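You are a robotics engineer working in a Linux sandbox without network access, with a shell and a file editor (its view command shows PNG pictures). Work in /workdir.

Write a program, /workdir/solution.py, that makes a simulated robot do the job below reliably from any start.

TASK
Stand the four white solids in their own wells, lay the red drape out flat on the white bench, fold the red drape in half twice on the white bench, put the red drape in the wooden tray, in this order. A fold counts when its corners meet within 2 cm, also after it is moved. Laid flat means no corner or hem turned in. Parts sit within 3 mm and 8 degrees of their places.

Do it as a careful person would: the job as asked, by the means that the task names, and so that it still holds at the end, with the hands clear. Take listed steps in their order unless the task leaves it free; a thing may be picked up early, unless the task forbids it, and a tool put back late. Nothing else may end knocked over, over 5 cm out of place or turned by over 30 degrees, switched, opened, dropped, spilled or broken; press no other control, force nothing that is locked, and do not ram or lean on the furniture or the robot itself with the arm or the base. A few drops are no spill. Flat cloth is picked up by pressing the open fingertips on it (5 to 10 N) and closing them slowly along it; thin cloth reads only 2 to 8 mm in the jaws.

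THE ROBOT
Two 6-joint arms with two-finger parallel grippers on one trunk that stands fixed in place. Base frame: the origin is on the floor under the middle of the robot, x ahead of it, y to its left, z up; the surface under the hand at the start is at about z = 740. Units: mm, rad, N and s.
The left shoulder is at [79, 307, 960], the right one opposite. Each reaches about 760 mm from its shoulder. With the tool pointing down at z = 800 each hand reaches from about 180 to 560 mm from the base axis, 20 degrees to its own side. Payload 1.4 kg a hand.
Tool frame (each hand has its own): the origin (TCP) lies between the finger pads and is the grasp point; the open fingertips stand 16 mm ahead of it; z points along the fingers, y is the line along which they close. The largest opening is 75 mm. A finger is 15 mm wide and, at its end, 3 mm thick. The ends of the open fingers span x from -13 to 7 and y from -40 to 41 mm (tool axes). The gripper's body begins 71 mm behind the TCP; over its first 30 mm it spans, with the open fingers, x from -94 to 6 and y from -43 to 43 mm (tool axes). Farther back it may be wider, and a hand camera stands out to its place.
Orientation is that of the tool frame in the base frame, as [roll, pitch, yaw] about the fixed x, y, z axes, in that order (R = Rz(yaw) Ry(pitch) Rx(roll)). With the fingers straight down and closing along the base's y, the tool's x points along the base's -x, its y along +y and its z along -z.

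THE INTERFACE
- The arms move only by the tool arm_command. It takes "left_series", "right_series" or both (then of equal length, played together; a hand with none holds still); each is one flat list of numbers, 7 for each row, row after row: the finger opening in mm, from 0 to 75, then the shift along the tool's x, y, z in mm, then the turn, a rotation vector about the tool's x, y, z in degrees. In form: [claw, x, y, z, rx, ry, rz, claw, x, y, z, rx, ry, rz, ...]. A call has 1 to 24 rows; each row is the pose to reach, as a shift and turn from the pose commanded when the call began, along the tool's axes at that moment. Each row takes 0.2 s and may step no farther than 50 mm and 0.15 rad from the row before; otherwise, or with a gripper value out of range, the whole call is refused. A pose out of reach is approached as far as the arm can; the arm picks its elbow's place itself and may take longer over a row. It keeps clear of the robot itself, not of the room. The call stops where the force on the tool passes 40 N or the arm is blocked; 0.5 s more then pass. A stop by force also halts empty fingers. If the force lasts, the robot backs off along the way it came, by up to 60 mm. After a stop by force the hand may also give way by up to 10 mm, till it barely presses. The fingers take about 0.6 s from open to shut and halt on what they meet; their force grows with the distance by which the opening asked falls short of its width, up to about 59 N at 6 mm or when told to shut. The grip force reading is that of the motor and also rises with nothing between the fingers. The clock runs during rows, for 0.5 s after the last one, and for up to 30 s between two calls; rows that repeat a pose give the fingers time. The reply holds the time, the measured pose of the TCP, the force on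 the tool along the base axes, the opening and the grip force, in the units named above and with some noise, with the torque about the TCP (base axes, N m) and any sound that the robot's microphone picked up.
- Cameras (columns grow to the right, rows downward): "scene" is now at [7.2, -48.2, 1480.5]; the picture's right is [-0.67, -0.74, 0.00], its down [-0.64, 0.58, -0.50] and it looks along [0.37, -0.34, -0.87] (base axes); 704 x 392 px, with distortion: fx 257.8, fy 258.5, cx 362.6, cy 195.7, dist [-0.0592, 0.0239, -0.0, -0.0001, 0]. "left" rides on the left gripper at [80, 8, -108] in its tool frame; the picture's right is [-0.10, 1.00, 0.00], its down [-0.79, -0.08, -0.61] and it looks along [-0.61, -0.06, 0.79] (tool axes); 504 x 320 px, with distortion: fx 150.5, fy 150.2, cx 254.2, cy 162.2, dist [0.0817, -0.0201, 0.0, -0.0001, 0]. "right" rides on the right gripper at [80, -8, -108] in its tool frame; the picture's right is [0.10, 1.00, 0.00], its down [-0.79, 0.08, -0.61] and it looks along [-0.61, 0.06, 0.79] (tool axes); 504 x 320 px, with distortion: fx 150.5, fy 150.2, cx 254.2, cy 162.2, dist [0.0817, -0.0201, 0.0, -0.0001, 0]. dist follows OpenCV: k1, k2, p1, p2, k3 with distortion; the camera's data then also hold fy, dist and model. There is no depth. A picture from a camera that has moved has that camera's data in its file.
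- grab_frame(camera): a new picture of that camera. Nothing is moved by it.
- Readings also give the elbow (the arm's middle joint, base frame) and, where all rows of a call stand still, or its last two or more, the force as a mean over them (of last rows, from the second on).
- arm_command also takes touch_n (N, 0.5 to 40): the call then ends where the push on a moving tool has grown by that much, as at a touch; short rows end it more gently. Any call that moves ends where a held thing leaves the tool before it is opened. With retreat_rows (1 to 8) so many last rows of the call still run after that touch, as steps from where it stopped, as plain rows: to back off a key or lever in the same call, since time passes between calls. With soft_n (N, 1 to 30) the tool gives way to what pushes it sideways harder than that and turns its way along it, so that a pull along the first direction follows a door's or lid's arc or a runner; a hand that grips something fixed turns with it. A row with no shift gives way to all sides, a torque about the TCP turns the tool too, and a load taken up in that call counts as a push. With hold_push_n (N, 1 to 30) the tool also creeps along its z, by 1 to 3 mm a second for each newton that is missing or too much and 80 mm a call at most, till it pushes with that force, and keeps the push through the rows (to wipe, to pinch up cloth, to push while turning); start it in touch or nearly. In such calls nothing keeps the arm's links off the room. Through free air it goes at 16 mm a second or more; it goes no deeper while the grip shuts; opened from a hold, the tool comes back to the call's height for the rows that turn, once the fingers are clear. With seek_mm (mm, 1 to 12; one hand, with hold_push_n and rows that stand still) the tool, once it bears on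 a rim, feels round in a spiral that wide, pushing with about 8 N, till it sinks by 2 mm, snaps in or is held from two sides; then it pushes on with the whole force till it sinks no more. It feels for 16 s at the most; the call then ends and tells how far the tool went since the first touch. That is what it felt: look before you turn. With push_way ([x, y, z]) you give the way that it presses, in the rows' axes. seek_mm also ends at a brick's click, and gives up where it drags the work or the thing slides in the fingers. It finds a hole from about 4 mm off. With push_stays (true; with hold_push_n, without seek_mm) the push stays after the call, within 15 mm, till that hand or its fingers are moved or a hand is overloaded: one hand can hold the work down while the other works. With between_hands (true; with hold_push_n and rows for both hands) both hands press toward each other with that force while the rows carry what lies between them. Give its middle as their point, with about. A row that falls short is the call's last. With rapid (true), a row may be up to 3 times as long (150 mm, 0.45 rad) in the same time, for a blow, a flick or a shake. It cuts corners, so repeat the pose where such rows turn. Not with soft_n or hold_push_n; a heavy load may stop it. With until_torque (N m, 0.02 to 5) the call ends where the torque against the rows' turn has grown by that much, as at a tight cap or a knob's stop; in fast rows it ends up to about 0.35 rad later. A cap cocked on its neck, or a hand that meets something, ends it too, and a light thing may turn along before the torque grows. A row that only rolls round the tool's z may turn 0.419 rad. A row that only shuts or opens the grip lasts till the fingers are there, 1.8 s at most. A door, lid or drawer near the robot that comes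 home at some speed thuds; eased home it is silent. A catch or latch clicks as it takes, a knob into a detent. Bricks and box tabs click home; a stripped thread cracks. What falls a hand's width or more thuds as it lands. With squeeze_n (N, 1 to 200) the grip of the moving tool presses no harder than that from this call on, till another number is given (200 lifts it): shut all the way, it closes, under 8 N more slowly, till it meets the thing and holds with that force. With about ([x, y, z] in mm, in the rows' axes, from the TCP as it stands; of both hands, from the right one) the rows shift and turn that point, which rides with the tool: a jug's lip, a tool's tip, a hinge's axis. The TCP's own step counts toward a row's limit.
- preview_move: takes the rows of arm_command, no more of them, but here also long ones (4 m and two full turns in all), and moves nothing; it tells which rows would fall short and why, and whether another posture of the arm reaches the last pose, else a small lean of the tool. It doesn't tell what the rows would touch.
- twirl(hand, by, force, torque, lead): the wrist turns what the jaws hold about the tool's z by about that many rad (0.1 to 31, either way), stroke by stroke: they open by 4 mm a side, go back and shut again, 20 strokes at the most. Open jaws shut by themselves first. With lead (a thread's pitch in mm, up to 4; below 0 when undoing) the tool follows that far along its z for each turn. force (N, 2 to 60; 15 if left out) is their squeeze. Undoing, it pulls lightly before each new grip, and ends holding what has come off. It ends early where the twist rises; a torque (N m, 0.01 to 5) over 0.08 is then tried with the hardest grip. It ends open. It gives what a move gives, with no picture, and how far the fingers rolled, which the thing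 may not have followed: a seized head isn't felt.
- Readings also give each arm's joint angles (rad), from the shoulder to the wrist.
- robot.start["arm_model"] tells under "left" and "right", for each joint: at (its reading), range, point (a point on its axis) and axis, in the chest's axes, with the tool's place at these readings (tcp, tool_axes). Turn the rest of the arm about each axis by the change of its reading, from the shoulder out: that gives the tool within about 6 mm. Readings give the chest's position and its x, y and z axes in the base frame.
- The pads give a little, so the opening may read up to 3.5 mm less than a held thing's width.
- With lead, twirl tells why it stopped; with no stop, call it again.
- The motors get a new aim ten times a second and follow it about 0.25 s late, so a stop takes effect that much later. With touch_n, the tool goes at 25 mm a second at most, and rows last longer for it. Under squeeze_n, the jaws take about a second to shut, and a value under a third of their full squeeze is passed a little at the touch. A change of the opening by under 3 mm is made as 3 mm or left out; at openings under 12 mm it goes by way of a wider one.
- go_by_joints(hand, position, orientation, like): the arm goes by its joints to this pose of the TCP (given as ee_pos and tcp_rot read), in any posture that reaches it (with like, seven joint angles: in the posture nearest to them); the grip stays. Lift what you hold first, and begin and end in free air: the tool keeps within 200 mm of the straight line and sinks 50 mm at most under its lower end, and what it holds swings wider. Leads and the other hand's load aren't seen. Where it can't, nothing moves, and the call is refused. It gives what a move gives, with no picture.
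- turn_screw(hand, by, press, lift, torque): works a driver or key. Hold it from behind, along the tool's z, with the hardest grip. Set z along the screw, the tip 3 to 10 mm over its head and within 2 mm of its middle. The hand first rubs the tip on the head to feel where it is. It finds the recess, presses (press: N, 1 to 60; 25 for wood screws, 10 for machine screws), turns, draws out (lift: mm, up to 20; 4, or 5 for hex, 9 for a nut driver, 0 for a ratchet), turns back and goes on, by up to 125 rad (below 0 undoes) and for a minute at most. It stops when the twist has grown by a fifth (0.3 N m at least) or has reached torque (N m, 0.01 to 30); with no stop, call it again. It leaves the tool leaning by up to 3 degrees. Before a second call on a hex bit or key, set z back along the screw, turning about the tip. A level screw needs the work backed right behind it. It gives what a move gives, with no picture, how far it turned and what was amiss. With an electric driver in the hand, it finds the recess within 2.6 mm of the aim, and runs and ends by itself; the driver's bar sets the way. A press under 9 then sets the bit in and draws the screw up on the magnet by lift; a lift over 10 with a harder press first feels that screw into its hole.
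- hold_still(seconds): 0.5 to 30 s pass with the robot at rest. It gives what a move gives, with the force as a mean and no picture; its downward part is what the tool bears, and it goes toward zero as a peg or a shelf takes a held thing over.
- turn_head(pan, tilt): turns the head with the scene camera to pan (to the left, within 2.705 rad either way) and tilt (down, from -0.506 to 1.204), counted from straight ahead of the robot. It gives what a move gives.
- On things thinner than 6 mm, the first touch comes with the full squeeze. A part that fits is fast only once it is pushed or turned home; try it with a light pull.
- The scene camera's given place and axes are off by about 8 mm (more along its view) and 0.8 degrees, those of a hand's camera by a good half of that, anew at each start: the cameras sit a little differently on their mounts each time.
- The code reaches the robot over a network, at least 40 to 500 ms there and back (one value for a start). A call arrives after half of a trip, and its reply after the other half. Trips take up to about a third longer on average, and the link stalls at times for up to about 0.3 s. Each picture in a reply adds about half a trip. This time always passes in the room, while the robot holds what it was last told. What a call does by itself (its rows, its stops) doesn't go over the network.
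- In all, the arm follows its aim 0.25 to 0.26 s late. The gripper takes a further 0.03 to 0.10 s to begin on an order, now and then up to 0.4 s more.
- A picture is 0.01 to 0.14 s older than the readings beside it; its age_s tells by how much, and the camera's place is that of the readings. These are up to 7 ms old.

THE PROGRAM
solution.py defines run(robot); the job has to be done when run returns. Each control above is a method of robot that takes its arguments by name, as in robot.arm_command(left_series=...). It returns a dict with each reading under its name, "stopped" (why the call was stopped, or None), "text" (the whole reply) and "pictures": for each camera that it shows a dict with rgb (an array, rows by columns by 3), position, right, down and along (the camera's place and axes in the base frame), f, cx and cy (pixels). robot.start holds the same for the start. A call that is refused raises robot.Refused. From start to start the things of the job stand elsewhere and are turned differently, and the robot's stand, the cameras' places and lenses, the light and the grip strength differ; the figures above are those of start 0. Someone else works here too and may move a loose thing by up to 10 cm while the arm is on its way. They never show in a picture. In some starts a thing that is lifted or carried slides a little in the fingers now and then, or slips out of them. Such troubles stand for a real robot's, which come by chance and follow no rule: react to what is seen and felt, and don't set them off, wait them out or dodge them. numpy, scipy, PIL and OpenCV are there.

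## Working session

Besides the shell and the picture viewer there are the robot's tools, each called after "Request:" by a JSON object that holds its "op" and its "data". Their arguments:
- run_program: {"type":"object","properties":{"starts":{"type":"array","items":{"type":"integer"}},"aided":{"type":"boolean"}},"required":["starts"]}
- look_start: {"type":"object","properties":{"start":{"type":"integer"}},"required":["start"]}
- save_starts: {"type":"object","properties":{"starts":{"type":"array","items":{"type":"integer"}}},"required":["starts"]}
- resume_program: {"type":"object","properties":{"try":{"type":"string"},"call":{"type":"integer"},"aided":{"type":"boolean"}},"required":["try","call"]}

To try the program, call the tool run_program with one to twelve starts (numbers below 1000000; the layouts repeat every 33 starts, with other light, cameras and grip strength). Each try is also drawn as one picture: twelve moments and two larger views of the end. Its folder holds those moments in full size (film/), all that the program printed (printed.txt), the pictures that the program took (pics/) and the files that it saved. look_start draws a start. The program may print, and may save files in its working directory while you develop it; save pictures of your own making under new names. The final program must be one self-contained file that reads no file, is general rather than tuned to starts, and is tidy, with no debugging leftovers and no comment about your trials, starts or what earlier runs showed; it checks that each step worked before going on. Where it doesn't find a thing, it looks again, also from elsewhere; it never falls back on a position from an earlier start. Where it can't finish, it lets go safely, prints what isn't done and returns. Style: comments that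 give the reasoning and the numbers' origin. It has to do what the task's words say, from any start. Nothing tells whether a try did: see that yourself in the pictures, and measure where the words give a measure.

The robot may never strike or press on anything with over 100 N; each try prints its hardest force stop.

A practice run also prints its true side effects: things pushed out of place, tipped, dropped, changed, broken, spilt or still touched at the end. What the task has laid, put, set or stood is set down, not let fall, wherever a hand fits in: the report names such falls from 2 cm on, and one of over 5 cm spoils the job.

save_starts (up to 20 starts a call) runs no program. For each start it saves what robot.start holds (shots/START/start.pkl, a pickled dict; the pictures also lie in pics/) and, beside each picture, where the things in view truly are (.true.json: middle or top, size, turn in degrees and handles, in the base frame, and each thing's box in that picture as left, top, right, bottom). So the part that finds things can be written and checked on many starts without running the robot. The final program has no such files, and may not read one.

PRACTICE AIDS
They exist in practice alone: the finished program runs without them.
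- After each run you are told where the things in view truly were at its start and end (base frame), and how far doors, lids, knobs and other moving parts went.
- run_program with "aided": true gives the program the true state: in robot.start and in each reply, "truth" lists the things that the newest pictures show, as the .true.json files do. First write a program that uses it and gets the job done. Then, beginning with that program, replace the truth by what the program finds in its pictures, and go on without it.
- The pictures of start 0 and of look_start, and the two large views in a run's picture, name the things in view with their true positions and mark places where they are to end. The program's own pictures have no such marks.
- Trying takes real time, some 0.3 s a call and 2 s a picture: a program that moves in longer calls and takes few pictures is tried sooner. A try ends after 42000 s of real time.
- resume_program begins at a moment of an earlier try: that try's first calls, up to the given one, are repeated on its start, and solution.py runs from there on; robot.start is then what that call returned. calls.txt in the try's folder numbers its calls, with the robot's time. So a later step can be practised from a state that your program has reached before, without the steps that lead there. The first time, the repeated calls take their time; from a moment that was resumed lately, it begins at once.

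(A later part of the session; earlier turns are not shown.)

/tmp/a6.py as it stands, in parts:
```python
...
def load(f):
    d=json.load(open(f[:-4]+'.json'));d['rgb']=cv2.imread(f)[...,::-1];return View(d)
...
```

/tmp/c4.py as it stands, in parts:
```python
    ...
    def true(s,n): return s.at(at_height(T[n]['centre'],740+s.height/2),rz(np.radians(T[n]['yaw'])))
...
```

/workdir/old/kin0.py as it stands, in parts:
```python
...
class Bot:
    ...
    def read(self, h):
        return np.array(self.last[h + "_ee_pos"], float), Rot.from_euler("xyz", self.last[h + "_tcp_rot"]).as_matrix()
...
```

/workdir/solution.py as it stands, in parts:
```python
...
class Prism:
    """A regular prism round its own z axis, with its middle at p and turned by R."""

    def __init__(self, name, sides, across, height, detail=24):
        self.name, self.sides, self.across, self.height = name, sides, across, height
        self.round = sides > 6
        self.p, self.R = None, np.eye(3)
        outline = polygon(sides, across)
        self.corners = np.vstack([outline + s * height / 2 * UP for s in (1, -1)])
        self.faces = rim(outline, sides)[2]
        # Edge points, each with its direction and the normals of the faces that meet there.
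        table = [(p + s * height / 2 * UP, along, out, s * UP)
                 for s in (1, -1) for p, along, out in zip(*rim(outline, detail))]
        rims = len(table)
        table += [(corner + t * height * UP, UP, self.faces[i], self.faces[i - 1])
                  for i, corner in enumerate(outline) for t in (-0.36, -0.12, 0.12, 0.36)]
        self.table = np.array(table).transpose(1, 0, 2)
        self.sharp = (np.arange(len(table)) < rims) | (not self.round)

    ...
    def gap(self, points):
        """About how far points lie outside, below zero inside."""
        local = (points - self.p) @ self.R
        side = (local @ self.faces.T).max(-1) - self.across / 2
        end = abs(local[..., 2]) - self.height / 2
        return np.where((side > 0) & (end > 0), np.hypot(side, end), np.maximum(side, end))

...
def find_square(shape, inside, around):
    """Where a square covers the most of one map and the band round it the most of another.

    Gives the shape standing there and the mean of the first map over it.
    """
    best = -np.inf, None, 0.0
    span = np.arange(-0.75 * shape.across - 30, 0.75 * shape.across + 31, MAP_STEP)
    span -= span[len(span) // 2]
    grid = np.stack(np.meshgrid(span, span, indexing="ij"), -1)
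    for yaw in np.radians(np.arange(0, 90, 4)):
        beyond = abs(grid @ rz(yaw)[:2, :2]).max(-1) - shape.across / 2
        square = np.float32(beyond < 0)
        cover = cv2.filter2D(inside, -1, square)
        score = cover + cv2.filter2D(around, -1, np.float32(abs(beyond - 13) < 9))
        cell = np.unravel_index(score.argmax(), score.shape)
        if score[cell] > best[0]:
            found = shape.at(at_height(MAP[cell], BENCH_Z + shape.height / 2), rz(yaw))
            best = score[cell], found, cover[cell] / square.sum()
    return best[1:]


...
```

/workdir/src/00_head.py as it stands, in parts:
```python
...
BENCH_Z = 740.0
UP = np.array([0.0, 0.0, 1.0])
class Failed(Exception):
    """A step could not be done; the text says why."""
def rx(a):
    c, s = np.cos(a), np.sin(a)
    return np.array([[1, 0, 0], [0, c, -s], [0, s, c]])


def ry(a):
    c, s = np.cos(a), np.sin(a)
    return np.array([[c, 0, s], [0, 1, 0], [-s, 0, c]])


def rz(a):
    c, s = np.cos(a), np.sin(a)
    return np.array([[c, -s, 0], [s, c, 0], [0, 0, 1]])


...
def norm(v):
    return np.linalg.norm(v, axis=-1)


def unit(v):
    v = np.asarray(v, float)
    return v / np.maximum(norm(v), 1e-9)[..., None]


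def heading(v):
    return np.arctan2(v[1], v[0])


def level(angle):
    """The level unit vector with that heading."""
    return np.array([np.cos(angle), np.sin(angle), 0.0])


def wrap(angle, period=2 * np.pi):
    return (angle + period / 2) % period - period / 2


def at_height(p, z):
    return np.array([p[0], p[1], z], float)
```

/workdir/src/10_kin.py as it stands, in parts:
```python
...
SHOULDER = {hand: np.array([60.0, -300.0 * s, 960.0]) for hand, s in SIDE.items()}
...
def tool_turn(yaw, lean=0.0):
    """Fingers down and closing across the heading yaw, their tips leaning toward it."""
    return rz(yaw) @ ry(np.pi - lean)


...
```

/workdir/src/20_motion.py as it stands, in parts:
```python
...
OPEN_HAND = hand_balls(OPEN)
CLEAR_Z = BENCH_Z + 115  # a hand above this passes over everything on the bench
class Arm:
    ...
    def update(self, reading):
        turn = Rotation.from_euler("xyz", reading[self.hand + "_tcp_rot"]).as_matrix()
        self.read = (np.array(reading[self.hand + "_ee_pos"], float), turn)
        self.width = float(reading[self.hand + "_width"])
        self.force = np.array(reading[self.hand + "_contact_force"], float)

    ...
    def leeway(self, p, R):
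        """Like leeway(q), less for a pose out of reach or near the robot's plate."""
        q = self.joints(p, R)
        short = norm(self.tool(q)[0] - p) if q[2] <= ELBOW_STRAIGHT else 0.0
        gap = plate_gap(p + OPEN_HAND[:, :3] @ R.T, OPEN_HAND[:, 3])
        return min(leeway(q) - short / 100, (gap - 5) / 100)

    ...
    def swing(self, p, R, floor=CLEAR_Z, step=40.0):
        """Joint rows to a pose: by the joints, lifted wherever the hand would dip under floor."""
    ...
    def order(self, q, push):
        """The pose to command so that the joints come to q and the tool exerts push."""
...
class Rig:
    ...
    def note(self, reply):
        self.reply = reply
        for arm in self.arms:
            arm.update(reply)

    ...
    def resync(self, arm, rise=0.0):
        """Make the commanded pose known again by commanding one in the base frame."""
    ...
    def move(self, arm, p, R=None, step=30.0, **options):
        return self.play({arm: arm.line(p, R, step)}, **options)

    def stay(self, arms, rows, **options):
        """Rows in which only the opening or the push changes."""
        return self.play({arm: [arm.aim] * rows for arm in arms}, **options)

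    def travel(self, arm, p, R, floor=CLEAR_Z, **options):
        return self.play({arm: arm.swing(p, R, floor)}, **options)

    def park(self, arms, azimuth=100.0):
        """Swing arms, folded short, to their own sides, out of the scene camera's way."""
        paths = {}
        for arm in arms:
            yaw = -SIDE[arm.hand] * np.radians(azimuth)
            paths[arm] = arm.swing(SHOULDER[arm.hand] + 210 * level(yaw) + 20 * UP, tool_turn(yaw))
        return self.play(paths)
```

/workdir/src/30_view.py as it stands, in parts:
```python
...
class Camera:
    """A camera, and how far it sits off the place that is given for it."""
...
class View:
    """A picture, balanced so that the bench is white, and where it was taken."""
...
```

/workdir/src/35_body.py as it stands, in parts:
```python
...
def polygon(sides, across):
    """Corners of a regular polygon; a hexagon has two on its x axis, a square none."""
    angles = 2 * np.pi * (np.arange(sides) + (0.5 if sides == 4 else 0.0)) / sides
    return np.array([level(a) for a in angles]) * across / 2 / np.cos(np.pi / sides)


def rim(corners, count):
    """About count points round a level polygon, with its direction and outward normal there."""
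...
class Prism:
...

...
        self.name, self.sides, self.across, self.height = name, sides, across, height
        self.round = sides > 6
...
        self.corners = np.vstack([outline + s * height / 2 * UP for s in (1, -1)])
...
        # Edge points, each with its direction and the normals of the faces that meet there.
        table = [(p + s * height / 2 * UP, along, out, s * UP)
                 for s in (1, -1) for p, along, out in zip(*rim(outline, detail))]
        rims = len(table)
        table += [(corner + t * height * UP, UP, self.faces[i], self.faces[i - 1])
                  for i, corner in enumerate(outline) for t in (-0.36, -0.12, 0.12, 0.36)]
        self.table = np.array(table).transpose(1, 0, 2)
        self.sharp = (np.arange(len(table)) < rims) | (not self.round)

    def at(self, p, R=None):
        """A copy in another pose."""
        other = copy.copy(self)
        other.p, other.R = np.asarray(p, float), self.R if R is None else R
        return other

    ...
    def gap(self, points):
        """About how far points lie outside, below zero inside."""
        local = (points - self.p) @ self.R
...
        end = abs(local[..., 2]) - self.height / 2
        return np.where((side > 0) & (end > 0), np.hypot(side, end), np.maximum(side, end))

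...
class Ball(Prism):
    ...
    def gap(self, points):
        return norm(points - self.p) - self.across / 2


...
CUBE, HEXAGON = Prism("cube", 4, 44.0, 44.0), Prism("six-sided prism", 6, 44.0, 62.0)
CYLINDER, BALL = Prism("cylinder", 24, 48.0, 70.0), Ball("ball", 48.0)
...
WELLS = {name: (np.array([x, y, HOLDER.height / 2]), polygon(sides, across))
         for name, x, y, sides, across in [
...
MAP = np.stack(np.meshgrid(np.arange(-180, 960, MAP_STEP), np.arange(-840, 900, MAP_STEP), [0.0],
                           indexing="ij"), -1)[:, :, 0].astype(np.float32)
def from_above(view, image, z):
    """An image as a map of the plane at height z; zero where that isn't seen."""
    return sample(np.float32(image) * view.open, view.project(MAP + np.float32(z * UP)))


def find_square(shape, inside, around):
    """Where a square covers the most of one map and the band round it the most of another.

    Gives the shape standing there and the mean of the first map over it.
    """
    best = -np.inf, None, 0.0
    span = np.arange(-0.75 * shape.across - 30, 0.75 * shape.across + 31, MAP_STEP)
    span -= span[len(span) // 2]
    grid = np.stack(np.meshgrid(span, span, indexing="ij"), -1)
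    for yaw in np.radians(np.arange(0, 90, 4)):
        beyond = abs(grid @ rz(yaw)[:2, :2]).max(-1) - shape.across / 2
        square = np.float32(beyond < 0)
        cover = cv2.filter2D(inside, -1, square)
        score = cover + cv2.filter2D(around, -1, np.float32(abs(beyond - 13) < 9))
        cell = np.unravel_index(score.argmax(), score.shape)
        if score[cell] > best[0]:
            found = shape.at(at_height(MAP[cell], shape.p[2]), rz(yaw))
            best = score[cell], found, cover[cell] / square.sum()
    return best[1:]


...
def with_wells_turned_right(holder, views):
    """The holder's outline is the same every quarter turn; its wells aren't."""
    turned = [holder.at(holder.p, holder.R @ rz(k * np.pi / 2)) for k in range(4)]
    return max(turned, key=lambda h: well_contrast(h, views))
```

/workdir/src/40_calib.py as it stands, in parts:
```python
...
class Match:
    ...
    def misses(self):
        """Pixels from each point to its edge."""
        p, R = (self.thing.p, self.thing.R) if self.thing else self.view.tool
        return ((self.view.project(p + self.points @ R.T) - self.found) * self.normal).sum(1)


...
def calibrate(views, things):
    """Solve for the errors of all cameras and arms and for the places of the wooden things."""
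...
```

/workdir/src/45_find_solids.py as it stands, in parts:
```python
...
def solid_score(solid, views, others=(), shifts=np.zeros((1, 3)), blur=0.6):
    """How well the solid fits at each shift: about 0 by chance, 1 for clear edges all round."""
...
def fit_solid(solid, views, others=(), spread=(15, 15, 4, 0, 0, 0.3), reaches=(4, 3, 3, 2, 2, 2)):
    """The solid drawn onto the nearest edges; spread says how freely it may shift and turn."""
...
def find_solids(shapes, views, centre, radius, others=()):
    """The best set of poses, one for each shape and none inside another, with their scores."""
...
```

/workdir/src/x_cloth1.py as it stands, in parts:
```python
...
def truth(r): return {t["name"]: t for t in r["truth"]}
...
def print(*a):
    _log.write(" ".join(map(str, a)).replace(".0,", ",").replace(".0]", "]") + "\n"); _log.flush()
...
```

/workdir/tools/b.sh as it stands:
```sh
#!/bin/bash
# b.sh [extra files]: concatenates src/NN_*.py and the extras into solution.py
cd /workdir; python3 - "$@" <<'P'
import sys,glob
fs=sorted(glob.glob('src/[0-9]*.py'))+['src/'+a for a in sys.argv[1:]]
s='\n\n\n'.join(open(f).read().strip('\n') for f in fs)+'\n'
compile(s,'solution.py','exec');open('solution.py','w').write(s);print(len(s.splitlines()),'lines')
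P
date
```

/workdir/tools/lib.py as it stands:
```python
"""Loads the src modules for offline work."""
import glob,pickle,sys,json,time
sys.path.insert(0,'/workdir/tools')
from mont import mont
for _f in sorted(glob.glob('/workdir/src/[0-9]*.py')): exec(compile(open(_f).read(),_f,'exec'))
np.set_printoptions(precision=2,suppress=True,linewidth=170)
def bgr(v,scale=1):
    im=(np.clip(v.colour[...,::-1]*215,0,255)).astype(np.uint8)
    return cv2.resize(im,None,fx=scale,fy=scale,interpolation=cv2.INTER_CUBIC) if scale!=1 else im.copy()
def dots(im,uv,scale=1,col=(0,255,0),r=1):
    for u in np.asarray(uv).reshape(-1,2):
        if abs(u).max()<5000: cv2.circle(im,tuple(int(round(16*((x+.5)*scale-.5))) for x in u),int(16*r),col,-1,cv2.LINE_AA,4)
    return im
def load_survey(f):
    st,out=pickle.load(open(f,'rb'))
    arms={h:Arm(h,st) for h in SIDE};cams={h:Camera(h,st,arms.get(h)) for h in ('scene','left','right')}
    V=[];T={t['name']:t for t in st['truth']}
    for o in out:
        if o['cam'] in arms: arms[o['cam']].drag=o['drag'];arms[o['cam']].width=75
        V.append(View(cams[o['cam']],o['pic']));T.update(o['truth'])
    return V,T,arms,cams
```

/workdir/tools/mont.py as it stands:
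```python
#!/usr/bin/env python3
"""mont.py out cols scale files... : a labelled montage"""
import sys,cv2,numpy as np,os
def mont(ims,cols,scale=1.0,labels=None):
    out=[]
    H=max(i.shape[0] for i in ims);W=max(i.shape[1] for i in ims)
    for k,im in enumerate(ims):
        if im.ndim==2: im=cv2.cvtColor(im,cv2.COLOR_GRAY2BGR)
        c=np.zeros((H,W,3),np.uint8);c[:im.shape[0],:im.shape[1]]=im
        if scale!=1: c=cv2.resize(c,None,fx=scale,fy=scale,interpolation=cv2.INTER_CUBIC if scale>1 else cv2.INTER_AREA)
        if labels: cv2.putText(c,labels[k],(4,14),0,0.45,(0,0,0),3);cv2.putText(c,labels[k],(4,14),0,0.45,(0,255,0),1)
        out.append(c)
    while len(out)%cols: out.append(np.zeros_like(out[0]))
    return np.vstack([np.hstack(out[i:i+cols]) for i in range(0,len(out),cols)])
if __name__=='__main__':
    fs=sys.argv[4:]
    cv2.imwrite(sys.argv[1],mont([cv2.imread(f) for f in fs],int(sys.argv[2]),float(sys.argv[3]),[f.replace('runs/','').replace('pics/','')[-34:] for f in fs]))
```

```bash
cd /workdir && export OMP_NUM_THREADS=1 OPENBLAS_NUM_THREADS=1; python3 - <<'P'
s=open('src/35_body.py').read()
s=s.replace('''    """A regular prism round its own z axis, with its middle at p and turned by R."""

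    def __init__(self, name, sides, across, height, detail=24):''','''    """A prism round its own z axis, with its middle at p and turned by R."""

    def __init__(self, name, sides, across, height, top=0.0, detail=24, length=None):''')
s=s.replace("""        self.p, self.R = None, np.eye(3)
        outline = polygon(sides, across)
""","""        self.p, self.R = (BENCH_Z + top - height / 2) * UP, np.eye(3)
        outline = polygon(sides, across) * [1, (length or across) / across, 1]
""")
s=s.replace("""        self.faces = rim(outline, sides)[2]
""","""        middles, _, self.faces = rim(outline, sides)
        self.depths = norm(middles)
""")
s=s.replace("side = (local @ self.faces.T).max(-1) - self.across / 2","side = (local @ self.faces.T - self.depths).max(-1)")
s=s.replace('''HOLDER, TRAY = Prism("holder", 4, 149.0, 20.0, 64), Prism("tray", 4, 277.0, 24.0, 96)
BOARD = Prism("board", 4, 155.0, 8.0)
''','''HOLDER = Prism("holder", 4, 149.0, 20.0, top=24.0, detail=64)
TRAY = Prism("tray", 4, 277.0, 24.0, top=28.0, detail=96)
BOARD = Prism("board", 4, 155.0, 8.0, top=8.0)
BENCH = Prism("bench", 4, 680.0, 0.1, detail=160, length=1180.0)  # its x points to the wall
''')
s=s.replace("at_height(MAP[cell], BENCH_Z + shape.height / 2)","at_height(MAP[cell], shape.p[2])")
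open('src/35_body.py','w').write(s)
P
cat > src/50_cell.py <<'E'
# ------------------------------------------------------------------- survey

def find_bench(view, board, tray):
    """The bench's top. The board and the tray stand toward its two ends, near its front."""
    middle, back = (board.p + tray.p) / 2, heading(board.p - tray.p) - np.pi / 2
    cells = np.mgrid[100:280:5, -220:200:5, 0:1].reshape(3, -1).T
    best = -np.inf, None
    for yaw in back + np.radians(np.arange(-25, 15)):
        bench, shifts = BENCH.at(at_height(middle, BENCH.p[2]), rz(yaw)), cells @ rz(yaw).T
        scores = solid_score(bench, [view], shifts=shifts, blur=1.2)
        if scores.max() > best[0]:
            best = scores.max(), bench.at(bench.p + shifts[scores.argmax()])
    return fit_solid(best[1], [view], spread=(15, 15, 0, 0, 0, 0.05), reaches=(2, 2))


def find_furnishing(view):
    """The holder, the tray and the board in a scene view; None for what it doesn't show."""
    wood, bare = (from_above(view, m, HOLDER.p[2]) for m in (view.wood, view.white & (view.grey > 0.45)))
    holder, holder_seen = find_square(HOLDER, wood - bare, bare - 2 * wood)
    wood[holder.gap(MAP + holder.p * UP) < 30] = 0
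    tray, tray_seen = find_square(TRAY, wood - bare / 2, -wood)
    blue = from_above(view, view.blue, BOARD.p[2])
    board, board_seen = find_square(BOARD, blue, -blue)
    # The robot may hide most of the tray, and the solids half of the board.
    return (holder if holder_seen > 0.5 else None, tray if tray_seen > 0.04 else None,
            board if board_seen > 0.15 else None)
E
cat > /tmp/b1.py <<'E'
exec(open('/workdir/tools/lib.py').read())
def test(tag,st,pic,T):
    v=View(Camera('scene',st),pic);t0=time.time();H,Y,B=find_furnishing(v)
    def err(b,n):
        if b is None or n not in T: return None if b is None else '?'
        return int(norm((b.p-T[n]['centre'])[:2]))
    s=[tag,err(H,'wooden holder'),err(Y,'wooden tray'),err(B,'parts board')]
    if H: s.append(int(np.degrees(wrap(with_wells_turned_right(H,[v]).yaw-np.radians(T['wooden holder']['yaw'])))))
    if Y and B: b=find_bench(v,B,Y);s+=[(b.p@b.R)[:2].round(),round(np.degrees(b.yaw),1)]
    return ' '.join(map(str,s))
o=[]
for s in range(33):
    st=pickle.load(open(f'shots/{s}/start.pkl','rb'));T={t['name']:t for c in('scene','right','left') for t in json.load(open(f'shots/{s}/pics/000_{c}.true.json'))['things']}
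    o.append(test(s,st,st['pictures']['scene'],T))
for f in sorted(glob.glob('runs/01[234]_*/survey.pkl')):
    st,out=pickle.load(open(f,'rb'));T={}
    for x in out: T.update(x['truth'])
    o.append(test('P'+f[14:16],st,out[0]['pic'],T))
for i in range(0,len(o),4): print(' | '.join(o[i:i+4]))
E
python3 /tmp/b1.py; python3 /tmp/c1.py | grep -v '^ ' | cut -d'>' -f2 | paste - - -
```

```text
0 7 22 None 0 | 1 13 5 12 -2 [533. 189.] -0.2 | 2 18 15 15 2 [543. 263.] 0.3 | 3 9 19 8 -1 [496. 151.] -1.5
4 38 23 ? 0 [542. 156.] -44.9 | 5 5 17 14 0 [509.  68.] -14.6 | 6 10 3 20 -1 [539.  94.] -13.9 | 7 12 17 12 2 [492. 106.] -45.2
8 8 9 11 0 [526. 265.] -0.7 | 9 6 3 20 0 [495.  13.] -0.6 | 10 21 7 23 0 [541. 219.] 0.5 | 11 19 19 14 -4 [540.  79.] -0.1
12 7 18 6 -2 [547. 143.] -44.6 | 13 2 12 15 -2 [526.  -1.] 0.4 | 14 16 8 13 0 [508. -25.] -0.3 | 15 4 1 3 3 [455.  39.] -12.2
16 17 19 13 -2 [500.  92.] -44.8 | 17 None 22 11 [543. -17.] -0.4 | 18 5 3 10 -2 [514. 202.] -0.2 | 19 23 5 19 2 [504. 111.] 0.9
20 12 12 19 2 [501. 127.] -44.6 | 21 14 9 None -1 | 22 24 9 26 2 [544. 173.] 0.7 | 23 616 5 11 108 [537. 210.] -0.4
24 10 14 11 -2 [535.  83.] -45.2 | 25 47 16 39 0 [534. 292.] 0.9 | 26 8 16 15 0 [504. 152.] -0.1 | 27 14 12 14 -1 [508. 271.] -0.8
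28 7 1 5 0 [505. 247.] -0.4 | 29 12 15 17 -2 [503.  -0.] -1.4 | 30 17 18 11 0 [494.  63.] -45.0 | 31 21 16 27 2 [514.   6.] -0.6
32 13 39 15 0 [500.  32.] 0.1 | P12 7 24 6 -2 [549. 140.] -44.4 | P24 10 13 10 -2 [535.  83.] -45.2 | P30 17 18 11 0 [494.  62.] -45.0
P1/ 13 14 12 -2 [530. 176.] -0.8 | P11 17 20 16 -1 [541. 217.] -0.6 | P17 19 22 14 1 [543. 116.] -0.2 | P18 5 6 7 -2 [471. 188.] 1.0
P2/ 20 18 20 2 [543. 237.] 0.2 | P27 14 12 16 -1 [513. 246.] 0.6 | P32 13 6 15 0 [501. 139.] 0.2 | P9/ 6 5 10 0 [519. 143.] -0.4
P22 24 12 21 2 [508. 137.] -0.5 | P38 5 10 8 0 [516. 156.] -0.4 | P64 16 13 15 -2 [495. 133.] -0.4 | P9/ 6 5 10 0 [519. 143.] -0.4
 [3.16 0.04 0.42] [2.4  1.29 0.59] t 0.7 1.7	 [ 1.64 -1.3  -0.05] [ 1.95 -0.8  -0.05] t 0.7 1.6	 [2.28 1.56 0.15] [ 2.01 -5.42  0.01] t 0.7 1.7
 [-2.96  4.39  0.29] [-3.    2.1  -0.41] t 0.7 1.7	 [-5.63  4.41  0.5 ] [-3.51  1.5  -0.08] t 0.7 1.6	 [-1.37  3.77  0.26] [-2.82  0.67 -0.3 ] t 0.7 1.6
 [-0.24  4.09 -0.77] [-2.39  2.17 -0.38] t 0.7 1.6	 [0.86 6.97 0.09] [ 1.4   5.42 -0.18] t 0.7 1.6	 [ 1.02  7.27 -0.4 ] [-0.55  6.39 -0.04] t 0.7 1.6
 [ 0.42  2.1  -0.37] [-4.62  0.73 -0.39] t 0.7 2.0	 [-1.29  3.02  0.48] [-1.28  1.74  0.38] t 0.8 1.6	
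```

```bash
cd /workdir && export OMP_NUM_THREADS=1 OPENBLAS_NUM_THREADS=1; python3 - <<'P'
s=open('src/50_cell.py').read()
a=s.index("def find_bench");b=s.index("def find_furnishing")
s=s[:a]+'''def find_bench(views, middle, yaws):
    """The bench's top, searched for round a guess of its middle."""
    cells = np.mgrid[-90:91:5, -210:211:5, 0:1].reshape(3, -1).T
    best = -np.inf, None
    for yaw in yaws:
        bench, shifts = BENCH.at(at_height(middle, BENCH.p[2]), rz(yaw)), cells @ rz(yaw).T
        scores = solid_score(bench, views, shifts=shifts, blur=1.2)
        if scores.max() > best[0]:
            best = scores.max(), bench.at(bench.p + shifts[scores.argmax()])
    return fit_solid(best[1], views, spread=(15, 15, 0, 0, 0, 0.05), reaches=(2, 2))


'''+s[b:]+'''

def spread_out(arm, poses, count):
    """So many of the poses, as unlike in their joint angles as can be, in a short order."""
    joints = np.array([arm.joints(*pose) for pose in poses]).reshape(-1, 6)
    weighted = joints * [1.5, 1, 1, 1, 1, 0.7]
    chosen = [0][:len(poses)]
    while len(chosen) < min(count, len(poses)):
        chosen.append(norm(weighted[:, None] - weighted[chosen]).min(1).argmax())
    return [poses[i] for i in sorted(chosen, key=lambda i: joints[i, 5], reverse=arm.aim[5] > 0)]


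class Cell(Rig):
    """The robot with its cameras, and what it knows of the bench."""

    def __init__(self, robot):
        super().__init__(robot)
        self.cameras = {arm: Camera(arm.hand, robot.start, arm) for arm in self.arms}
        self.cameras[None] = Camera("scene", robot.start)
        self.holder = self.tray = self.board = self.bench = None
        self.chance = np.random.default_rng(0)

    def look(self, arm=None):
        """A view from an arm's hand, or from the head."""
        camera = self.cameras[arm]
        return View(camera, self.robot.grab_frame(camera=camera.name)["pictures"][camera.name])

    def wall_gap(self, centres, radii):
        """Clearance of balls from the bench's back edge, where the wall is."""
        return (self.bench.across / 2 - (centres - self.bench.p) @ self.bench.R[:, 0] - radii).min()

    def viewpoints(self, arm, target, nearest, count):
        """Poses in free air that show target above the fingertips, from as near as the arm gets."""
        azimuth, poses = heading(target - arm.shoulder), []
        for distance in np.linspace(nearest, 480, 1500):
            lean, slant, roll, aside, more = self.chance.uniform(
                [-0.15, -0.45, -1.5, -0.2, 0], [0.75, 0.45, 1.5, 0.2, 70])
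            R = rz(azimuth) @ ry(-lean) @ rx(slant) @ tool_turn(roll)
            p = target - R @ ((distance + more) * unit([-0.29, aside, 1]) + self.cameras[arm].mount[0])
            centres, radii = p + OPEN_HAND[:, :3] @ R.T, OPEN_HAND[:, 3]
            if ((centres[:, 2] - radii).min() > CLEAR_Z and self.wall_gap(centres, radii) > 90
                    and arm.leeway(p, R) > 0.1):
                poses.append((p, R))
                if len(poses) == 5 * count:
                    break
        return spread_out(arm, poses, count)

    def inspect(self, arm, target, nearest, count):
        """Views of target from several sides."""
        views = []
        for pose in self.viewpoints(arm, target, nearest, count):
            self.travel(arm, *pose, rest=3)
            views.append(self.look(arm))
        return views

    def overview(self):
        """Scene views, with the head turned if need be, till holder, tray and board are found."""
        pan, tilt = self.robot.start["head pan, tilt"]
        views, things = [], [None] * 3
        for turn in (0.0, 0.45, -0.45):
            if turn:
                self.note(self.robot.turn_head(pan=pan + turn, tilt=tilt))
            views.append(self.look())
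            things = [old or new for old, new in zip(things, find_furnishing(views[-1]))]
            if all(things):
                self.holder, self.tray, self.board = things
                return views
        raise Failed("the holder, the tray and the parts board are not all to be seen")

    def survey(self):
        """Find the furnishing and calibrate the cameras and arms on it."""
        self.park(self.arms)
        views = self.overview()
        self.holder = with_wells_turned_right(self.holder, views)
        # The board and the tray stand toward the bench's two ends, along its front.
        back = heading(self.board.p - self.tray.p) - np.pi / 2
        self.bench = find_bench(views, (self.board.p + self.tray.p) / 2 + 190 * level(back),
                                back + np.radians(np.arange(-22, 22)))
        for arm in (self.right, self.left):
            targets = sorted([(self.holder.p, 230), (self.tray.p, 340)],
                             key=lambda target: norm(target[0] - arm.shoulder))
            for target, count in zip(targets, (5, 4)):
                views += self.inspect(arm, *target, count)
            if arm is self.right:
                self.park([arm])
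        self.matches = calibrate(views, [self.holder, self.tray])
        self.bench = find_bench(views, self.bench.p, self.bench.yaw + np.radians([-1, 0, 1]))
        return views
'''
open('src/50_cell.py','w').write(s)
s=open('src/20_motion.py').read()
s=s.replace("def park(self, arms, azimuth=100.0)","def park(self, arms, azimuth=118.0)").replace("arm.swing(SHOULDER[arm.hand] + 210","arm.swing(arm.shoulder + 210")
open('src/20_motion.py','w').write(s)
P
mv src/x_cloth1.py old/; cat > src/x_dev.py <<'E'
import os, pickle, time, traceback
np.set_printoptions(precision=1, suppress=True, linewidth=170)
T0 = time.time()
_log = open("log.txt", "w")
def print(*a):
    _log.write(" ".join(map(str, a)).replace(".0,", ",").replace(".0]", "]") + "\n"); _log.flush()
class Spy:
    """Counts calls and keeps the truth."""
    def __init__(self, robot):
        self._r = robot; self.start = robot.start; self.Refused = robot.Refused; self.calls = 0; self.truth = {}; self._see(robot.start)
    def _see(self, r):
        self.truth.update({t["name"]: t for t in r.get("truth") or []})
    def __getattr__(self, name):
        f = getattr(self._r, name)
        def call(**kw):
            self.calls += 1; r = f(**kw); self._see(r); return r
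        return call
def run(robot):
    try: main(Spy(robot))
    except Exception: print(traceback.format_exc())
    print("real %.0f" % (time.time() - T0))
E
cat > src/x_run.py <<'E'
def main(robot):
    print(os.getcwd(), os.listdir("."), os.path.exists("/workdir/runs"), os.cpu_count())
    c = Cell(robot); V = c.survey(); T = robot.truth
    print("survey t", c.reply["t"], "real %.0f" % (time.time() - T0), len(V))
    for b, n in ((c.holder, "wooden holder"), (c.tray, "wooden tray")):
        print(n, b.p - T[n]["centre"], np.degrees(wrap(b.yaw - np.radians(T[n]["yaw"]))).round(1))
    print("bench", c.bench.p @ c.bench.R, np.degrees(c.bench.yaw).round(1), np.percentile([np.median(abs(m.misses())) for m in c.matches if m.thing], [50, 90, 100]) * 10)
    for a in c.arms: print(a.hand, a.error * np.r_[[57.3] * 6, 1, 1, 1, 57, 57, 57])
    W = c.inspect(c.left, at_height(c.board.p, 775), 260, 4); c.park([c.left]); S = c.look()
    best, opts = find_solids([CUBE, HEXAGON, CYLINDER, BALL], W + [S], c.board.p, 190)
    for (sc, b), o in zip(best, opts):
        t = T["white " + b.name]; print(b.name, "%.2f/%.2f" % (sc, max([0] + [x for x, y in o if norm(y.p - b.p) > 25])), b.p - t["centre"], np.degrees(np.arccos(b.R[2, 2])).round(), t["tilt"])
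    for v in V + W + [S]: v.evidence = {}
    busy = from_above(S, ~S.white, 745) + (from_above(S, S.open, 745) < .5) + (c.bench.gap(MAP + 740 * UP) > 1)
    room = cv2.distanceTransform(np.uint8(busy < .5), cv2.DIST_L2, 3) * 3
    for _, b in best: room[norm(MAP + b.p * UP - b.p) < 130] = 0
    for arm in c.arms:
        r = norm(MAP + 960 * UP - arm.shoulder); P = MAP[(room > 50) & (r < 560) & (r > 220) & (MAP[..., 0] > 260)]
        if not len(P): continue
        ch = [0]
        for _ in range(4): ch.append(norm(P[:, None] - P[ch]).min(1).argmax())
        for xy in P[ch]:
            az = heading(xy - arm.shoulder); tip = at_height(xy, 740)
            lean = next(l for l in np.arange(0, 1, .1) if arm.leeway(tip - tool_turn(az, l) @ [6.5, 0, 16], tool_turn(az, l)) > .08 or l > .8); R = tool_turn(az, lean)
            p = tip - R @ [6.5, 0, 16]
            if c.wall_gap(p[None], 0) < 90: continue
            c.travel(arm, p + 120 * UP, R, claw=0, rest=0); c.move(arm, p + 25 * UP, rest=0); c.move(arm, p, step=5, rest=0); c.stay([arm], 4, push=-5 * UP)
            print(arm.hand, xy[:2], "lean %.1f" % lean, arm.pose[0] + arm.pose[1] @ [6.5, 0, 16] - tip, arm.force)
            c.move(arm, p + 120 * UP, rest=0)
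        c.park([arm])
E
tools/b.sh x_dev.py x_run.py
```

```text
1072 lines
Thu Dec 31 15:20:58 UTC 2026
```

Request:
{"op": "run_program", "data": {"starts": [3,4,21], "aided": true}}

```text
start 3: the program ran to its end; ended at 217 s after 111 calls; force stops 1, the hardest at 40 N; side effects: drape is still touched; picture: runs/015_start3/film.png
truly, at the start (base frame, mm): wooden holder middle [518.0, 488.0, 752.0], turned 123.0 degrees; white cube middle [228.0, 381.0, 770.0], turned -77.0 degrees; white cylinder middle [336.0, 376.0, 783.0], turned 109.0 degrees; white six-sided prism middle [278.0, 503.0, 779.0], turned -68.0 degrees; white ball middle [209.0, 463.0, 774.0], turned -77.0 degrees; red drape middle [380.0, 122.0, 759.0], its own corners [[412.0, 154.0, 741.0], [303.0, 226.0, 741.0], [370.0, 54.0, 741.0], [491.0, 42.0, 741.0]], 25% lying open; white bench top [496.0, 140.0, 740.0], turned 90.0 degrees; drape tray top [343.0, -281.0, 745.0], turned -92.0 degrees; parts board middle [257.0, 431.0, 747.0], turned -77.0 degrees; wooden tray middle [343.0, -281.0, 754.0], turned -92.0 degrees
truly, at the end (base frame, mm): wooden holder middle [518.0, 488.0, 752.0], turned 123.0 degrees; white cube middle [228.0, 381.0, 770.0], turned -77.0 degrees; white cylinder middle [336.0, 376.0, 783.0], turned 109.0 degrees; white six-sided prism middle [278.0, 503.0, 779.0], turned -68.0 degrees; white ball middle [209.0, 463.0, 774.0], turned -77.0 degrees; red drape middle [208.0, -1.0, 736.0], its own corners [[275.0, 17.0, 741.0], [195.0, 131.0, 741.0], [148.0, -22.0, 563.0], [319.0, -112.0, 741.0]], 28% lying open; white bench top [496.0, 140.0, 740.0], turned 90.0 degrees; drape tray top [343.0, -281.0, 745.0], turned -92.0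 degrees; wooden tray middle [343.0, -281.0, 754.0], turned -92.0 degrees; parts board middle [257.0, 431.0, 747.0], turned -77.0 degrees

start 4: the program ran to its end; ended at 243 s after 108 calls; force stops 2, the hardest at 49 N; side effects: none; picture: runs/015_start4/film.png
truly, at the start (base frame, mm): wooden holder middle [675.0, -124.0, 752.0], turned -144.0 degrees; white cube middle [500.0, 125.0, 770.0], turned -140.0 degrees; white cylinder middle [552.0, 65.0, 783.0], turned -140.0 degrees; white six-sided prism middle [616.0, 119.0, 779.0], turned -140.0 degrees; white ball middle [564.0, 180.0, 774.0], turned -140.0 degrees; red drape middle [442.0, -210.0, 760.0], its own corners [[471.0, -201.0, 743.0], [428.0, -83.0, 741.0], [404.0, -267.0, 741.0], [458.0, -322.0, 741.0]], 24% lying open; white bench top [485.0, -287.0, 740.0], turned 45.0 degrees; wooden tray middle [97.0, -487.0, 754.0], turned -133.0 degrees
truly, at the end (base frame, mm): wooden holder middle [675.0, -124.0, 752.0], turned -144.0 degrees; white cube middle [535.0, 72.0, 770.0], turned -107.0 degrees; white cylinder middle [692.0, 42.0, 764.0], turned 43.0 degrees; white six-sided prism middle [616.0, 119.0, 779.0], turned -139.0 degrees; white ball middle [564.0, 180.0, 774.0], turned -139.0 degrees; red drape middle [442.0, -210.0, 760.0], its own corners [[471.0, -201.0, 743.0], [428.0, -83.0, 741.0], [404.0, -267.0, 741.0], [458.0, -322.0, 741.0]], 24% lying open; white bench top [485.0, -287.0, 740.0], turned 45.0 degrees; drape tray top [97.0, -487.0, 745.0], turned -133.0 degrees; wooden tray middle [97.0, -487.0, 754.0], turned -133.0 degrees

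start 21: the program ran to its end; ended at 254 s after 114 calls; force stops 2, the hardest at 40 N; side effects: none; picture: runs/015_start21/film.png
truly, at the start (base frame, mm): wooden holder middle [526.0, 472.0, 752.0], turned -5.0 degrees; white cube middle [250.0, 425.0, 770.0], turned -76.0 degrees; white cylinder middle [328.0, 444.0, 783.0], turned -76.0 degrees; white six-sided prism middle [300.0, 514.0, 779.0], turned -121.0 degrees; white ball middle [230.0, 506.0, 774.0], turned -76.0 degrees; red drape middle [376.0, 95.0, 760.0], its own corners [[393.0, 128.0, 741.0], [284.0, 193.0, 741.0], [386.0, 21.0, 741.0], [491.0, 45.0, 741.0]], 23% lying open; white bench top [496.0, 140.0, 740.0], turned 90.0 degrees; drape tray top [385.0, -135.0, 745.0], turned -86.0 degrees; parts board middle [279.0, 475.0, 747.0], turned -76.0 degrees; wooden tray middle [385.0, -135.0, 754.0], turned -86.0 degrees
truly, at the end (base frame, mm): wooden holder middle [526.0, 472.0, 752.0], turned -5.0 degrees; white cube middle [250.0, 425.0, 770.0], turned -76.0 degrees; white cylinder middle [328.0, 444.0, 783.0], turned -76.0 degrees; white six-sided prism middle [300.0, 514.0, 779.0], turned -121.0 degrees; white ball middle [230.0, 506.0, 774.0], turned -76.0 degrees; red drape middle [376.0, 95.0, 760.0], its own corners [[393.0, 128.0, 741.0], [284.0, 193.0, 741.0], [386.0, 21.0, 741.0], [491.0, 45.0, 741.0]], 23% lying open; white bench top [496.0, 140.0, 740.0], turned 90.0 degrees; drape tray top [385.0, -137.0, 745.0], turned -86.0 degrees; wooden tray middle [385.0, -137.0, 754.0], turned -86.0 degrees; parts board middle [279.0, 475.0, 747.0], turned -76.0 degrees
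```

```bash
cd /workdir; tail -n 30 runs/015_*/log.txt
```

```text
==> runs/015_start21/log.txt <==
survey t 89.7 real 64 19
wooden holder [0.9 4.8 2. ] 0.1
wooden tray [ 1.8 -1.   2. ] 90.0
bench [490.1 161.  740. ] -0.4 [2.9 4.3 5.7]
left [ 0.3  0.2  0.2  0.1  1.9  0.2  0.   2.1 -1.9 -0.1 -0.5 -0. ]
right [ 0.3  1.3 -0.3 -4.2  1.7  0.4  0.1 -2.4  1.7 -0.4 -0.7  0. ]
cube 0.68/0.20 [-1.9  3.6 -0.7] 0.0 0
six-sided prism 0.51/0.44 [-1.7  2.2  0.3] 0.0 0
cylinder 0.56/0.34 [-2.9  3.7 -0.5] 0.0 0
ball 0.50/0.31 [-0.9  3.2 -0. ] 0.0 0
left [261. 642.] lean 0.0 [8.6 2.  0.9] [-0.2 -1.7  9.4]
left [561.  51.] lean 0.4 [-58.9 -25.7  -2.8] [ 2.9  0.2 16.1]
left [279. 279.] lean 0.0 [-35.4   8.7  -0.3] [0.  0.1 2.4]
left [615. 354.] lean 0.4 [-38.9 -29.4  -3.4] [-0.7  0.3 20.4]
left [516. 624.] lean 0.4 [  47.1 -203.8   17. ] [-3.4 -0.7 27.3]
right [ 267. -378.] lean 0.0 [-5.9  1.1  2.4] [-3.7  0.9 13.7]
right [ 594. -132.] lean 0.4 [-3.6  1.9 -0.2] [-1.3 -2.4  8.6]
right [ 525. -381.] lean 0.1 [-55.3   4.    1.6] [-13.5   2.2  11.3]
A move was stopped: stopped in row 5 (right hand): the force on the tool passed its limit at 40 N (the readings are from after the stop); the commanded pose is now the measured one
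A move was stopped: stopped in row 5 (right hand): the force on the tool passed its limit at 40 N (the readings are from after the stop); the commanded pose is now the measured one
right [ 618. -273.] lean 0.4 [-32.1   3.8  -9.3] [-154.    -6.5   19.4]
A move was stopped: stopped in row 1 (right hand): the arm was blocked (hand on something outside); the commanded pose is now the measured one
A move was stopped: stopped in row 1 (right hand): the arm was blocked (hand on something outside); the commanded pose is now the measured one
A move was stopped: stopped in row 1 (right hand): the arm was blocked (hand on something outside); the commanded pose is now the measured one
A move was stopped: stopped in row 1 (right hand): the arm was blocked (hand on something outside); the commanded pose is now the measured one
A move was stopped: stopped in row 1 (right hand): the arm was blocked (hand on something outside); the commanded pose is now the measured one
right [ 396. -336.] lean 0.0 [190.8  66.7  -7.9] [-158.6   -7.1   18. ]
A move was stopped: stopped in row 1 (right hand): the arm was blocked (hand on something outside); the commanded pose is now the measured one
A move was stopped: stopped in row 1 (right hand): the arm was blocked (hand on something outside); the commanded pose is now the measured one
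real 162

==> runs/015_start3/log.txt <==
/workdir/runs/015_start3 ['log.txt', '.link', 'solution.py', 'printed.txt', 'pics'] True 2
survey t 93.7 real 67 19
wooden holder [-2.   5.8  2. ] 0.7
wooden tray [-0.2 -1.5  2. ] -179.9
bench [485.5 155.8 740. ] 0.2 [2.1 4.4 9.3]
left [ 0.3  0.9  0.  -1.7  2.1  0.9 -1.8  2.6 -1.1  0.1 -0.3 -0. ]
right [-0.2  1.6  0.1 -2.7  1.3 -5.2  0.7 -0.3 -1.3 -0.2 -0.9 -0. ]
cube 0.50/0.25 [-3.1  2.8  2. ] 0.0 0
six-sided prism 0.53/0.45 [-3.8  3.1  1.1] 0.0 0
cylinder 0.58/0.34 [-2.8  4.9  0.1] 0.0 0
ball 0.54/0.37 [-2.   3.1 -0.6] 0.0 0
A move was stopped: stopped in row 3 (left hand): the force on the tool passed its limit at 40 N (the readings are from after the stop) (hand on the robot's body); the commanded pose is now the measured one
A move was stopped: stopped in row 24 (left hand): the arm was blocked; the commanded pose is now the measured one
The commanded pose is taken from the reading: it found no way there; nothing moved
left [261. -84.] lean 0.0 [-22.3 209.2  54. ] [ 3.2 -5.6 -0.5]
left [363. 696.] lean 0.2 [ -99.8 -434.5   65.3] [-2.5 -6.9 19.3]
left [618. 267.] lean 0.4 [-406.7 -116.1   55.6] [ 1.5 -6.1  0.7]
left [531.   0.] lean 0.4 [-301.1  309.4   69.5] [-1.  -4.5  7.1]
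left [414. 279.] lean 0.0 [-144.1  -27.1   63.2] [-1.4 -8.8 26.2]
right [261. -84.] lean 0.0 [ 39.  -62.1 113.7] [-1.  -0.7  1.6]
right [ 612. -381.] lean 0.4 [-193.6  181.4  123.1] [6.3 1.2 1.4]
right [570. -69.] lean 0.4 [-199.3 -123.9  102.2] [6.1 1.  0.9]
right [ 552. -231.] lean 0.2 [-144.8   40.7   99. ] [ 0.4 -0.8  2.7]
right [414. -48.] lean 0.0 [-18.9 -73.7 105.2] [ 0.7 -0.7  3.4]
real 481

==> runs/015_start4/log.txt <==
/workdir/runs/015_start4 ['log.txt', '.link', 'solution.py', 'printed.txt', 'pics'] True 2
survey t 89.0 real 66 19
wooden holder [3.2 0.7 2. ] -0.5
wooden tray [-3.2 -0.5  2. ] -179.4
bench [537.1 152.2 740. ] -44.9 [3.2 4.5 5.1]
left [ 0.1  1.6 -0.2 -2.3 -0.5  5.2  1.9  1.   2.1  0.4 -0.5 -0. ]
right [ 0.2  0.4 -0.2  1.2  1.3 -4.5 -0.1  0.1 -2.  -0.1 -0.2  0. ]
cube 0.52/0.32 [ 5.5  4.8 -3.9] 0.0 0
six-sided prism 0.43/0.38 [ 7.2  4.2 -4.1] 0.0 0
cylinder 0.47/0.29 [ 6.3  2.8 -4.4] 0.0 0
ball 0.29/0.27 [  35.7 -104.1   -6.1] 0.0 0
left [ 261. -222.] lean 0.4 [-63.1 127.5  88.7] [1.5 0.9 2. ]
left [618. 270.] lean 0.4 [-419.8   64.3 -321.7] [-0.7  0.2  3. ]
left [402.  51.] lean 0.0 [-226.7   87.4  -97.5] [1.2 0.9 3.2]
left [288. -63.] lean 0.0 [-113.9  107.8   35.6] [1.8 1.  3.9]
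A move was stopped: stopped in row 5 (left hand): the force on the tool passed its limit at 49 N (the readings are from after the stop); the commanded pose is now the measured one
A move was stopped: stopped in row 19 (left hand): the force on the tool passed its limit at 40 N (the readings are from after the stop); the commanded pose is now the measured one
left [486. -60.] lean 0.4 [-130.7  183.3  -14. ] [-1.2  1.2  5.7]
right [ 261. -816.] lean 0.4 [-0.2  6.6  1.5] [-0.7  0.4 10. ]
right [402.  51.] lean 0.1 [-11.5   5.8  -3.5] [3.4 3.7 9.7]
right [ 603. -426.] lean 0.3 [-7.6  2.2 -1.9] [ 2.3 -2.  10.7]
right [ 279. -279.] lean 0.0 [-7.5  3.3 -3.2] [ 1.5 -2.1  7.3]
right [ 351. -549.] lean 0.0 [-6.2  3.  -1.7] [ 0.8 -1.1  9.9]
real 156
```

```bash
cd /workdir && ls runs/015_start21; sed -n '48,75p' runs/015_start21/calls.txt | cut -c1-200; head -c 600 runs/015_start21/printed.txt
```

```text
calls.txt
film
film.png
log.txt
pics
printed.txt
solution.py
48 107.0 s arm_command
49 107.2 s grab_frame
50 110.7 s arm_command
51 110.9 s grab_frame
52 114.2 s arm_command
53 114.4 s grab_frame
54 121.0 s arm_command
55 122.6 s arm_command
56 124.5 s arm_command
57 126.4 s arm_command
58 128.1 s arm_command
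59 132.7 s arm_command
60 134.2 s arm_command
61 136.1 s arm_command
62 138.0 s arm_command
63 140.0 s arm_command
64 142.9 s arm_command
65 144.4 s arm_command
66 146.4 s arm_command
67 148.3 s arm_command
68 149.8 s arm_command
69 152.3 s arm_command
70 153.9 s arm_command
71 155.8 s arm_command
72 157.7 s arm_command
73 159.6 s arm_command
74 161.0 s arm_command
75 162.7 s arm_command
```

```bash
cd /workdir && python3 - <<'P'
s=open('src/x_dev.py').read()
s=s.replace("self._see(r); return r","""self._see(r)
            _texts.write("%d %s %r\\n" % (self.calls, name, {k: v for k, v in r.items() if k in ("text", "stopped")})); _texts.flush()
            return r""").replace('def print(','_texts = open("texts.txt", "w")\ndef print(')
open('src/x_dev.py','w').write(s)
P
cp src/x_run.py old/x_touch.py; cat > src/x_run.py <<'E'
def main(robot):
    c = Cell(robot); c.park(c.arms); a = c.left
    for xy, lean in (((261, 642), 0), ((561, 51), .4), ((540, 300), 0), ((261, -84), 0), ((261, -222), .4)):
        p = at_height(xy, 900); R = tool_turn(heading(p - a.shoulder), lean)
        ok = c.travel(a, p, R); print(xy, robot.calls, a.leeway(p, R).round(2), np.degrees(a.aim), a.read[0] - a.told[0], {k: v for k, v in c.reply.items() if k[:4] not in ("left", "righ", "ches", "trut", "text")}, c.reply["text"].split("left_ee")[0], c.reply["text"].split("head pan")[-1])
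        c.resync(a)
E
tools/b.sh x_dev.py x_run.py
```

```text
1051 lines
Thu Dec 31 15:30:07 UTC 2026
```

Request:
{"op": "run_program", "data": {"starts": [21], "aided": true}}

```text
start 21: the program ran to its end; ended at 28 s after 12 calls; force stops 0; side effects: none; picture: runs/016_start21/film.png
truly, at the start (base frame, mm): wooden holder middle [526.0, 472.0, 752.0], turned -5.0 degrees; white cube middle [250.0, 425.0, 770.0], turned -76.0 degrees; white cylinder middle [328.0, 444.0, 783.0], turned -76.0 degrees; white six-sided prism middle [300.0, 514.0, 779.0], turned -121.0 degrees; white ball middle [230.0, 506.0, 774.0], turned -76.0 degrees; red drape middle [376.0, 95.0, 760.0], its own corners [[393.0, 128.0, 741.0], [284.0, 193.0, 741.0], [386.0, 21.0, 741.0], [491.0, 45.0, 741.0]], 23% lying open; white bench top [496.0, 140.0, 740.0], turned 90.0 degrees; drape tray top [385.0, -135.0, 745.0], turned -86.0 degrees; parts board middle [279.0, 475.0, 747.0], turned -76.0 degrees; wooden tray middle [385.0, -135.0, 754.0], turned -86.0 degrees
truly, at the end (base frame, mm): wooden holder middle [526.0, 472.0, 752.0], turned -5.0 degrees; white cube middle [250.0, 425.0, 770.0], turned -76.0 degrees; white cylinder middle [328.0, 444.0, 783.0], turned -76.0 degrees; white six-sided prism middle [300.0, 514.0, 779.0], turned -121.0 degrees; white ball middle [230.0, 506.0, 774.0], turned -76.0 degrees; red drape middle [376.0, 95.0, 760.0], its own corners [[393.0, 128.0, 741.0], [284.0, 193.0, 741.0], [386.0, 21.0, 741.0], [491.0, 45.0, 741.0]], 23% lying open; white bench top [496.0, 140.0, 740.0], turned 90.0 degrees; drape tray top [385.0, -135.0, 745.0], turned -86.0 degrees; wooden tray middle [385.0, -135.0, 754.0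], turned -86.0 degrees
```

```bash
cd /workdir; tail -n 50 runs/016_*/log.txt
```

```text
(261, 642) 3 0.29 [-59.6  39.9  68.9  71.2  90.    0. ] [-4.6 -4.3  4.6] {'stopped': None, 't': 9.7, 'head pan, tilt': [0.042, 1.152], 'pictures': {}} t: 9.7
 , tilt: [0.042, 1.152]
(561, 51) 5 -0.09 [26.4 69.9 13.8 73.5 90.  -0. ] [-2.9 -4.5 10.2] {'stopped': None, 't': 15.6, 'head pan, tilt': [0.042, 1.152], 'pictures': {}} t: 15.6
 , tilt: [0.042, 1.152]
(540, 300) 7 -0.33 [-0.  70.3 13.8 95.9 90.  -0. ] [ 0.7 -0.5  1.3] {'stopped': None, 't': 19.1, 'head pan, tilt': [0.042, 1.152], 'pictures': {}} t: 19.1
 , tilt: [0.042, 1.152]
(261, -84) 9 0.15 [62.4 51.2 49.3 79.6 90.  -0. ] [ -0.7   3.  -10.6] {'stopped': None, 't': 24.2, 'head pan, tilt': [0.042, 1.152], 'pictures': {}} t: 24.2
 , tilt: [0.042, 1.152]
(261, -222) 11 -0.09 [68.9 69.8 13.8 73.5 90.   0. ] [-2.8  3.7  3.4] {'stopped': None, 't': 27.1, 'head pan, tilt': [0.042, 1.152], 'pictures': {}} t: 27.1
 , tilt: [0.042, 1.152]
real 16
```

```bash
cd /workdir && cat > src/x_run.py <<'E'
def main(robot):
    print({k: v for k, v in robot.start.items() if k in ("text", "stopped")})
E
tools/b.sh x_dev.py x_run.py; sed -n '50,60p' runs/015_start4/calls.txt
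```

```text
1047 lines
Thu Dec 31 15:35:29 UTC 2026
50 113.0 s arm_command
51 113.3 s grab_frame
52 122.5 s arm_command
53 125.7 s arm_command
54 127.3 s arm_command
55 128.3 s arm_command
56 129.3 s arm_command
57 131.0 s arm_command
58 135.2 s arm_command
59 137.0 s arm_command
60 139.0 s arm_command
```

Request:
{"op": "resume_program", "data": {"try": "015_start4", "call": 55}}

```text
start 4: the program ran to its end; ended at 128 s after 0 calls; force stops 0; side effects: none; picture: runs/017_start4/film.png
truly, at the start (base frame, mm): wooden holder middle [675.0, -124.0, 752.0], turned -144.0 degrees; white cube middle [500.0, 125.0, 770.0], turned -140.0 degrees; white cylinder middle [552.0, 65.0, 783.0], turned -140.0 degrees; white six-sided prism middle [616.0, 119.0, 779.0], turned -140.0 degrees; white ball middle [564.0, 180.0, 774.0], turned -140.0 degrees; red drape middle [442.0, -210.0, 760.0], its own corners [[471.0, -201.0, 743.0], [428.0, -83.0, 741.0], [404.0, -267.0, 741.0], [458.0, -322.0, 741.0]], 24% lying open; white bench top [485.0, -287.0, 740.0], turned 45.0 degrees; wooden tray middle [97.0, -487.0, 754.0], turned -133.0 degrees
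truly, at the end (base frame, mm): wooden holder middle [675.0, -124.0, 752.0], turned -144.0 degrees; white cube middle [500.0, 125.0, 770.0], turned -140.0 degrees; white cylinder middle [552.0, 65.0, 783.0], turned -140.0 degrees; white six-sided prism middle [616.0, 119.0, 779.0], turned -140.0 degrees; white ball middle [564.0, 180.0, 774.0], turned -140.0 degrees; red drape middle [442.0, -210.0, 760.0], its own corners [[471.0, -201.0, 743.0], [428.0, -83.0, 741.0], [404.0, -267.0, 741.0], [458.0, -322.0, 741.0]], 24% lying open; white bench top [485.0, -287.0, 740.0], turned 45.0 degrees; drape tray top [97.0, -487.0, 745.0], turned -133.0 degrees; wooden tray middle [97.0, -487.0, 754.0], turned -133.0 degrees; parts board middle [558.0, 122.0, 747.0], turned -140.0 degrees
```

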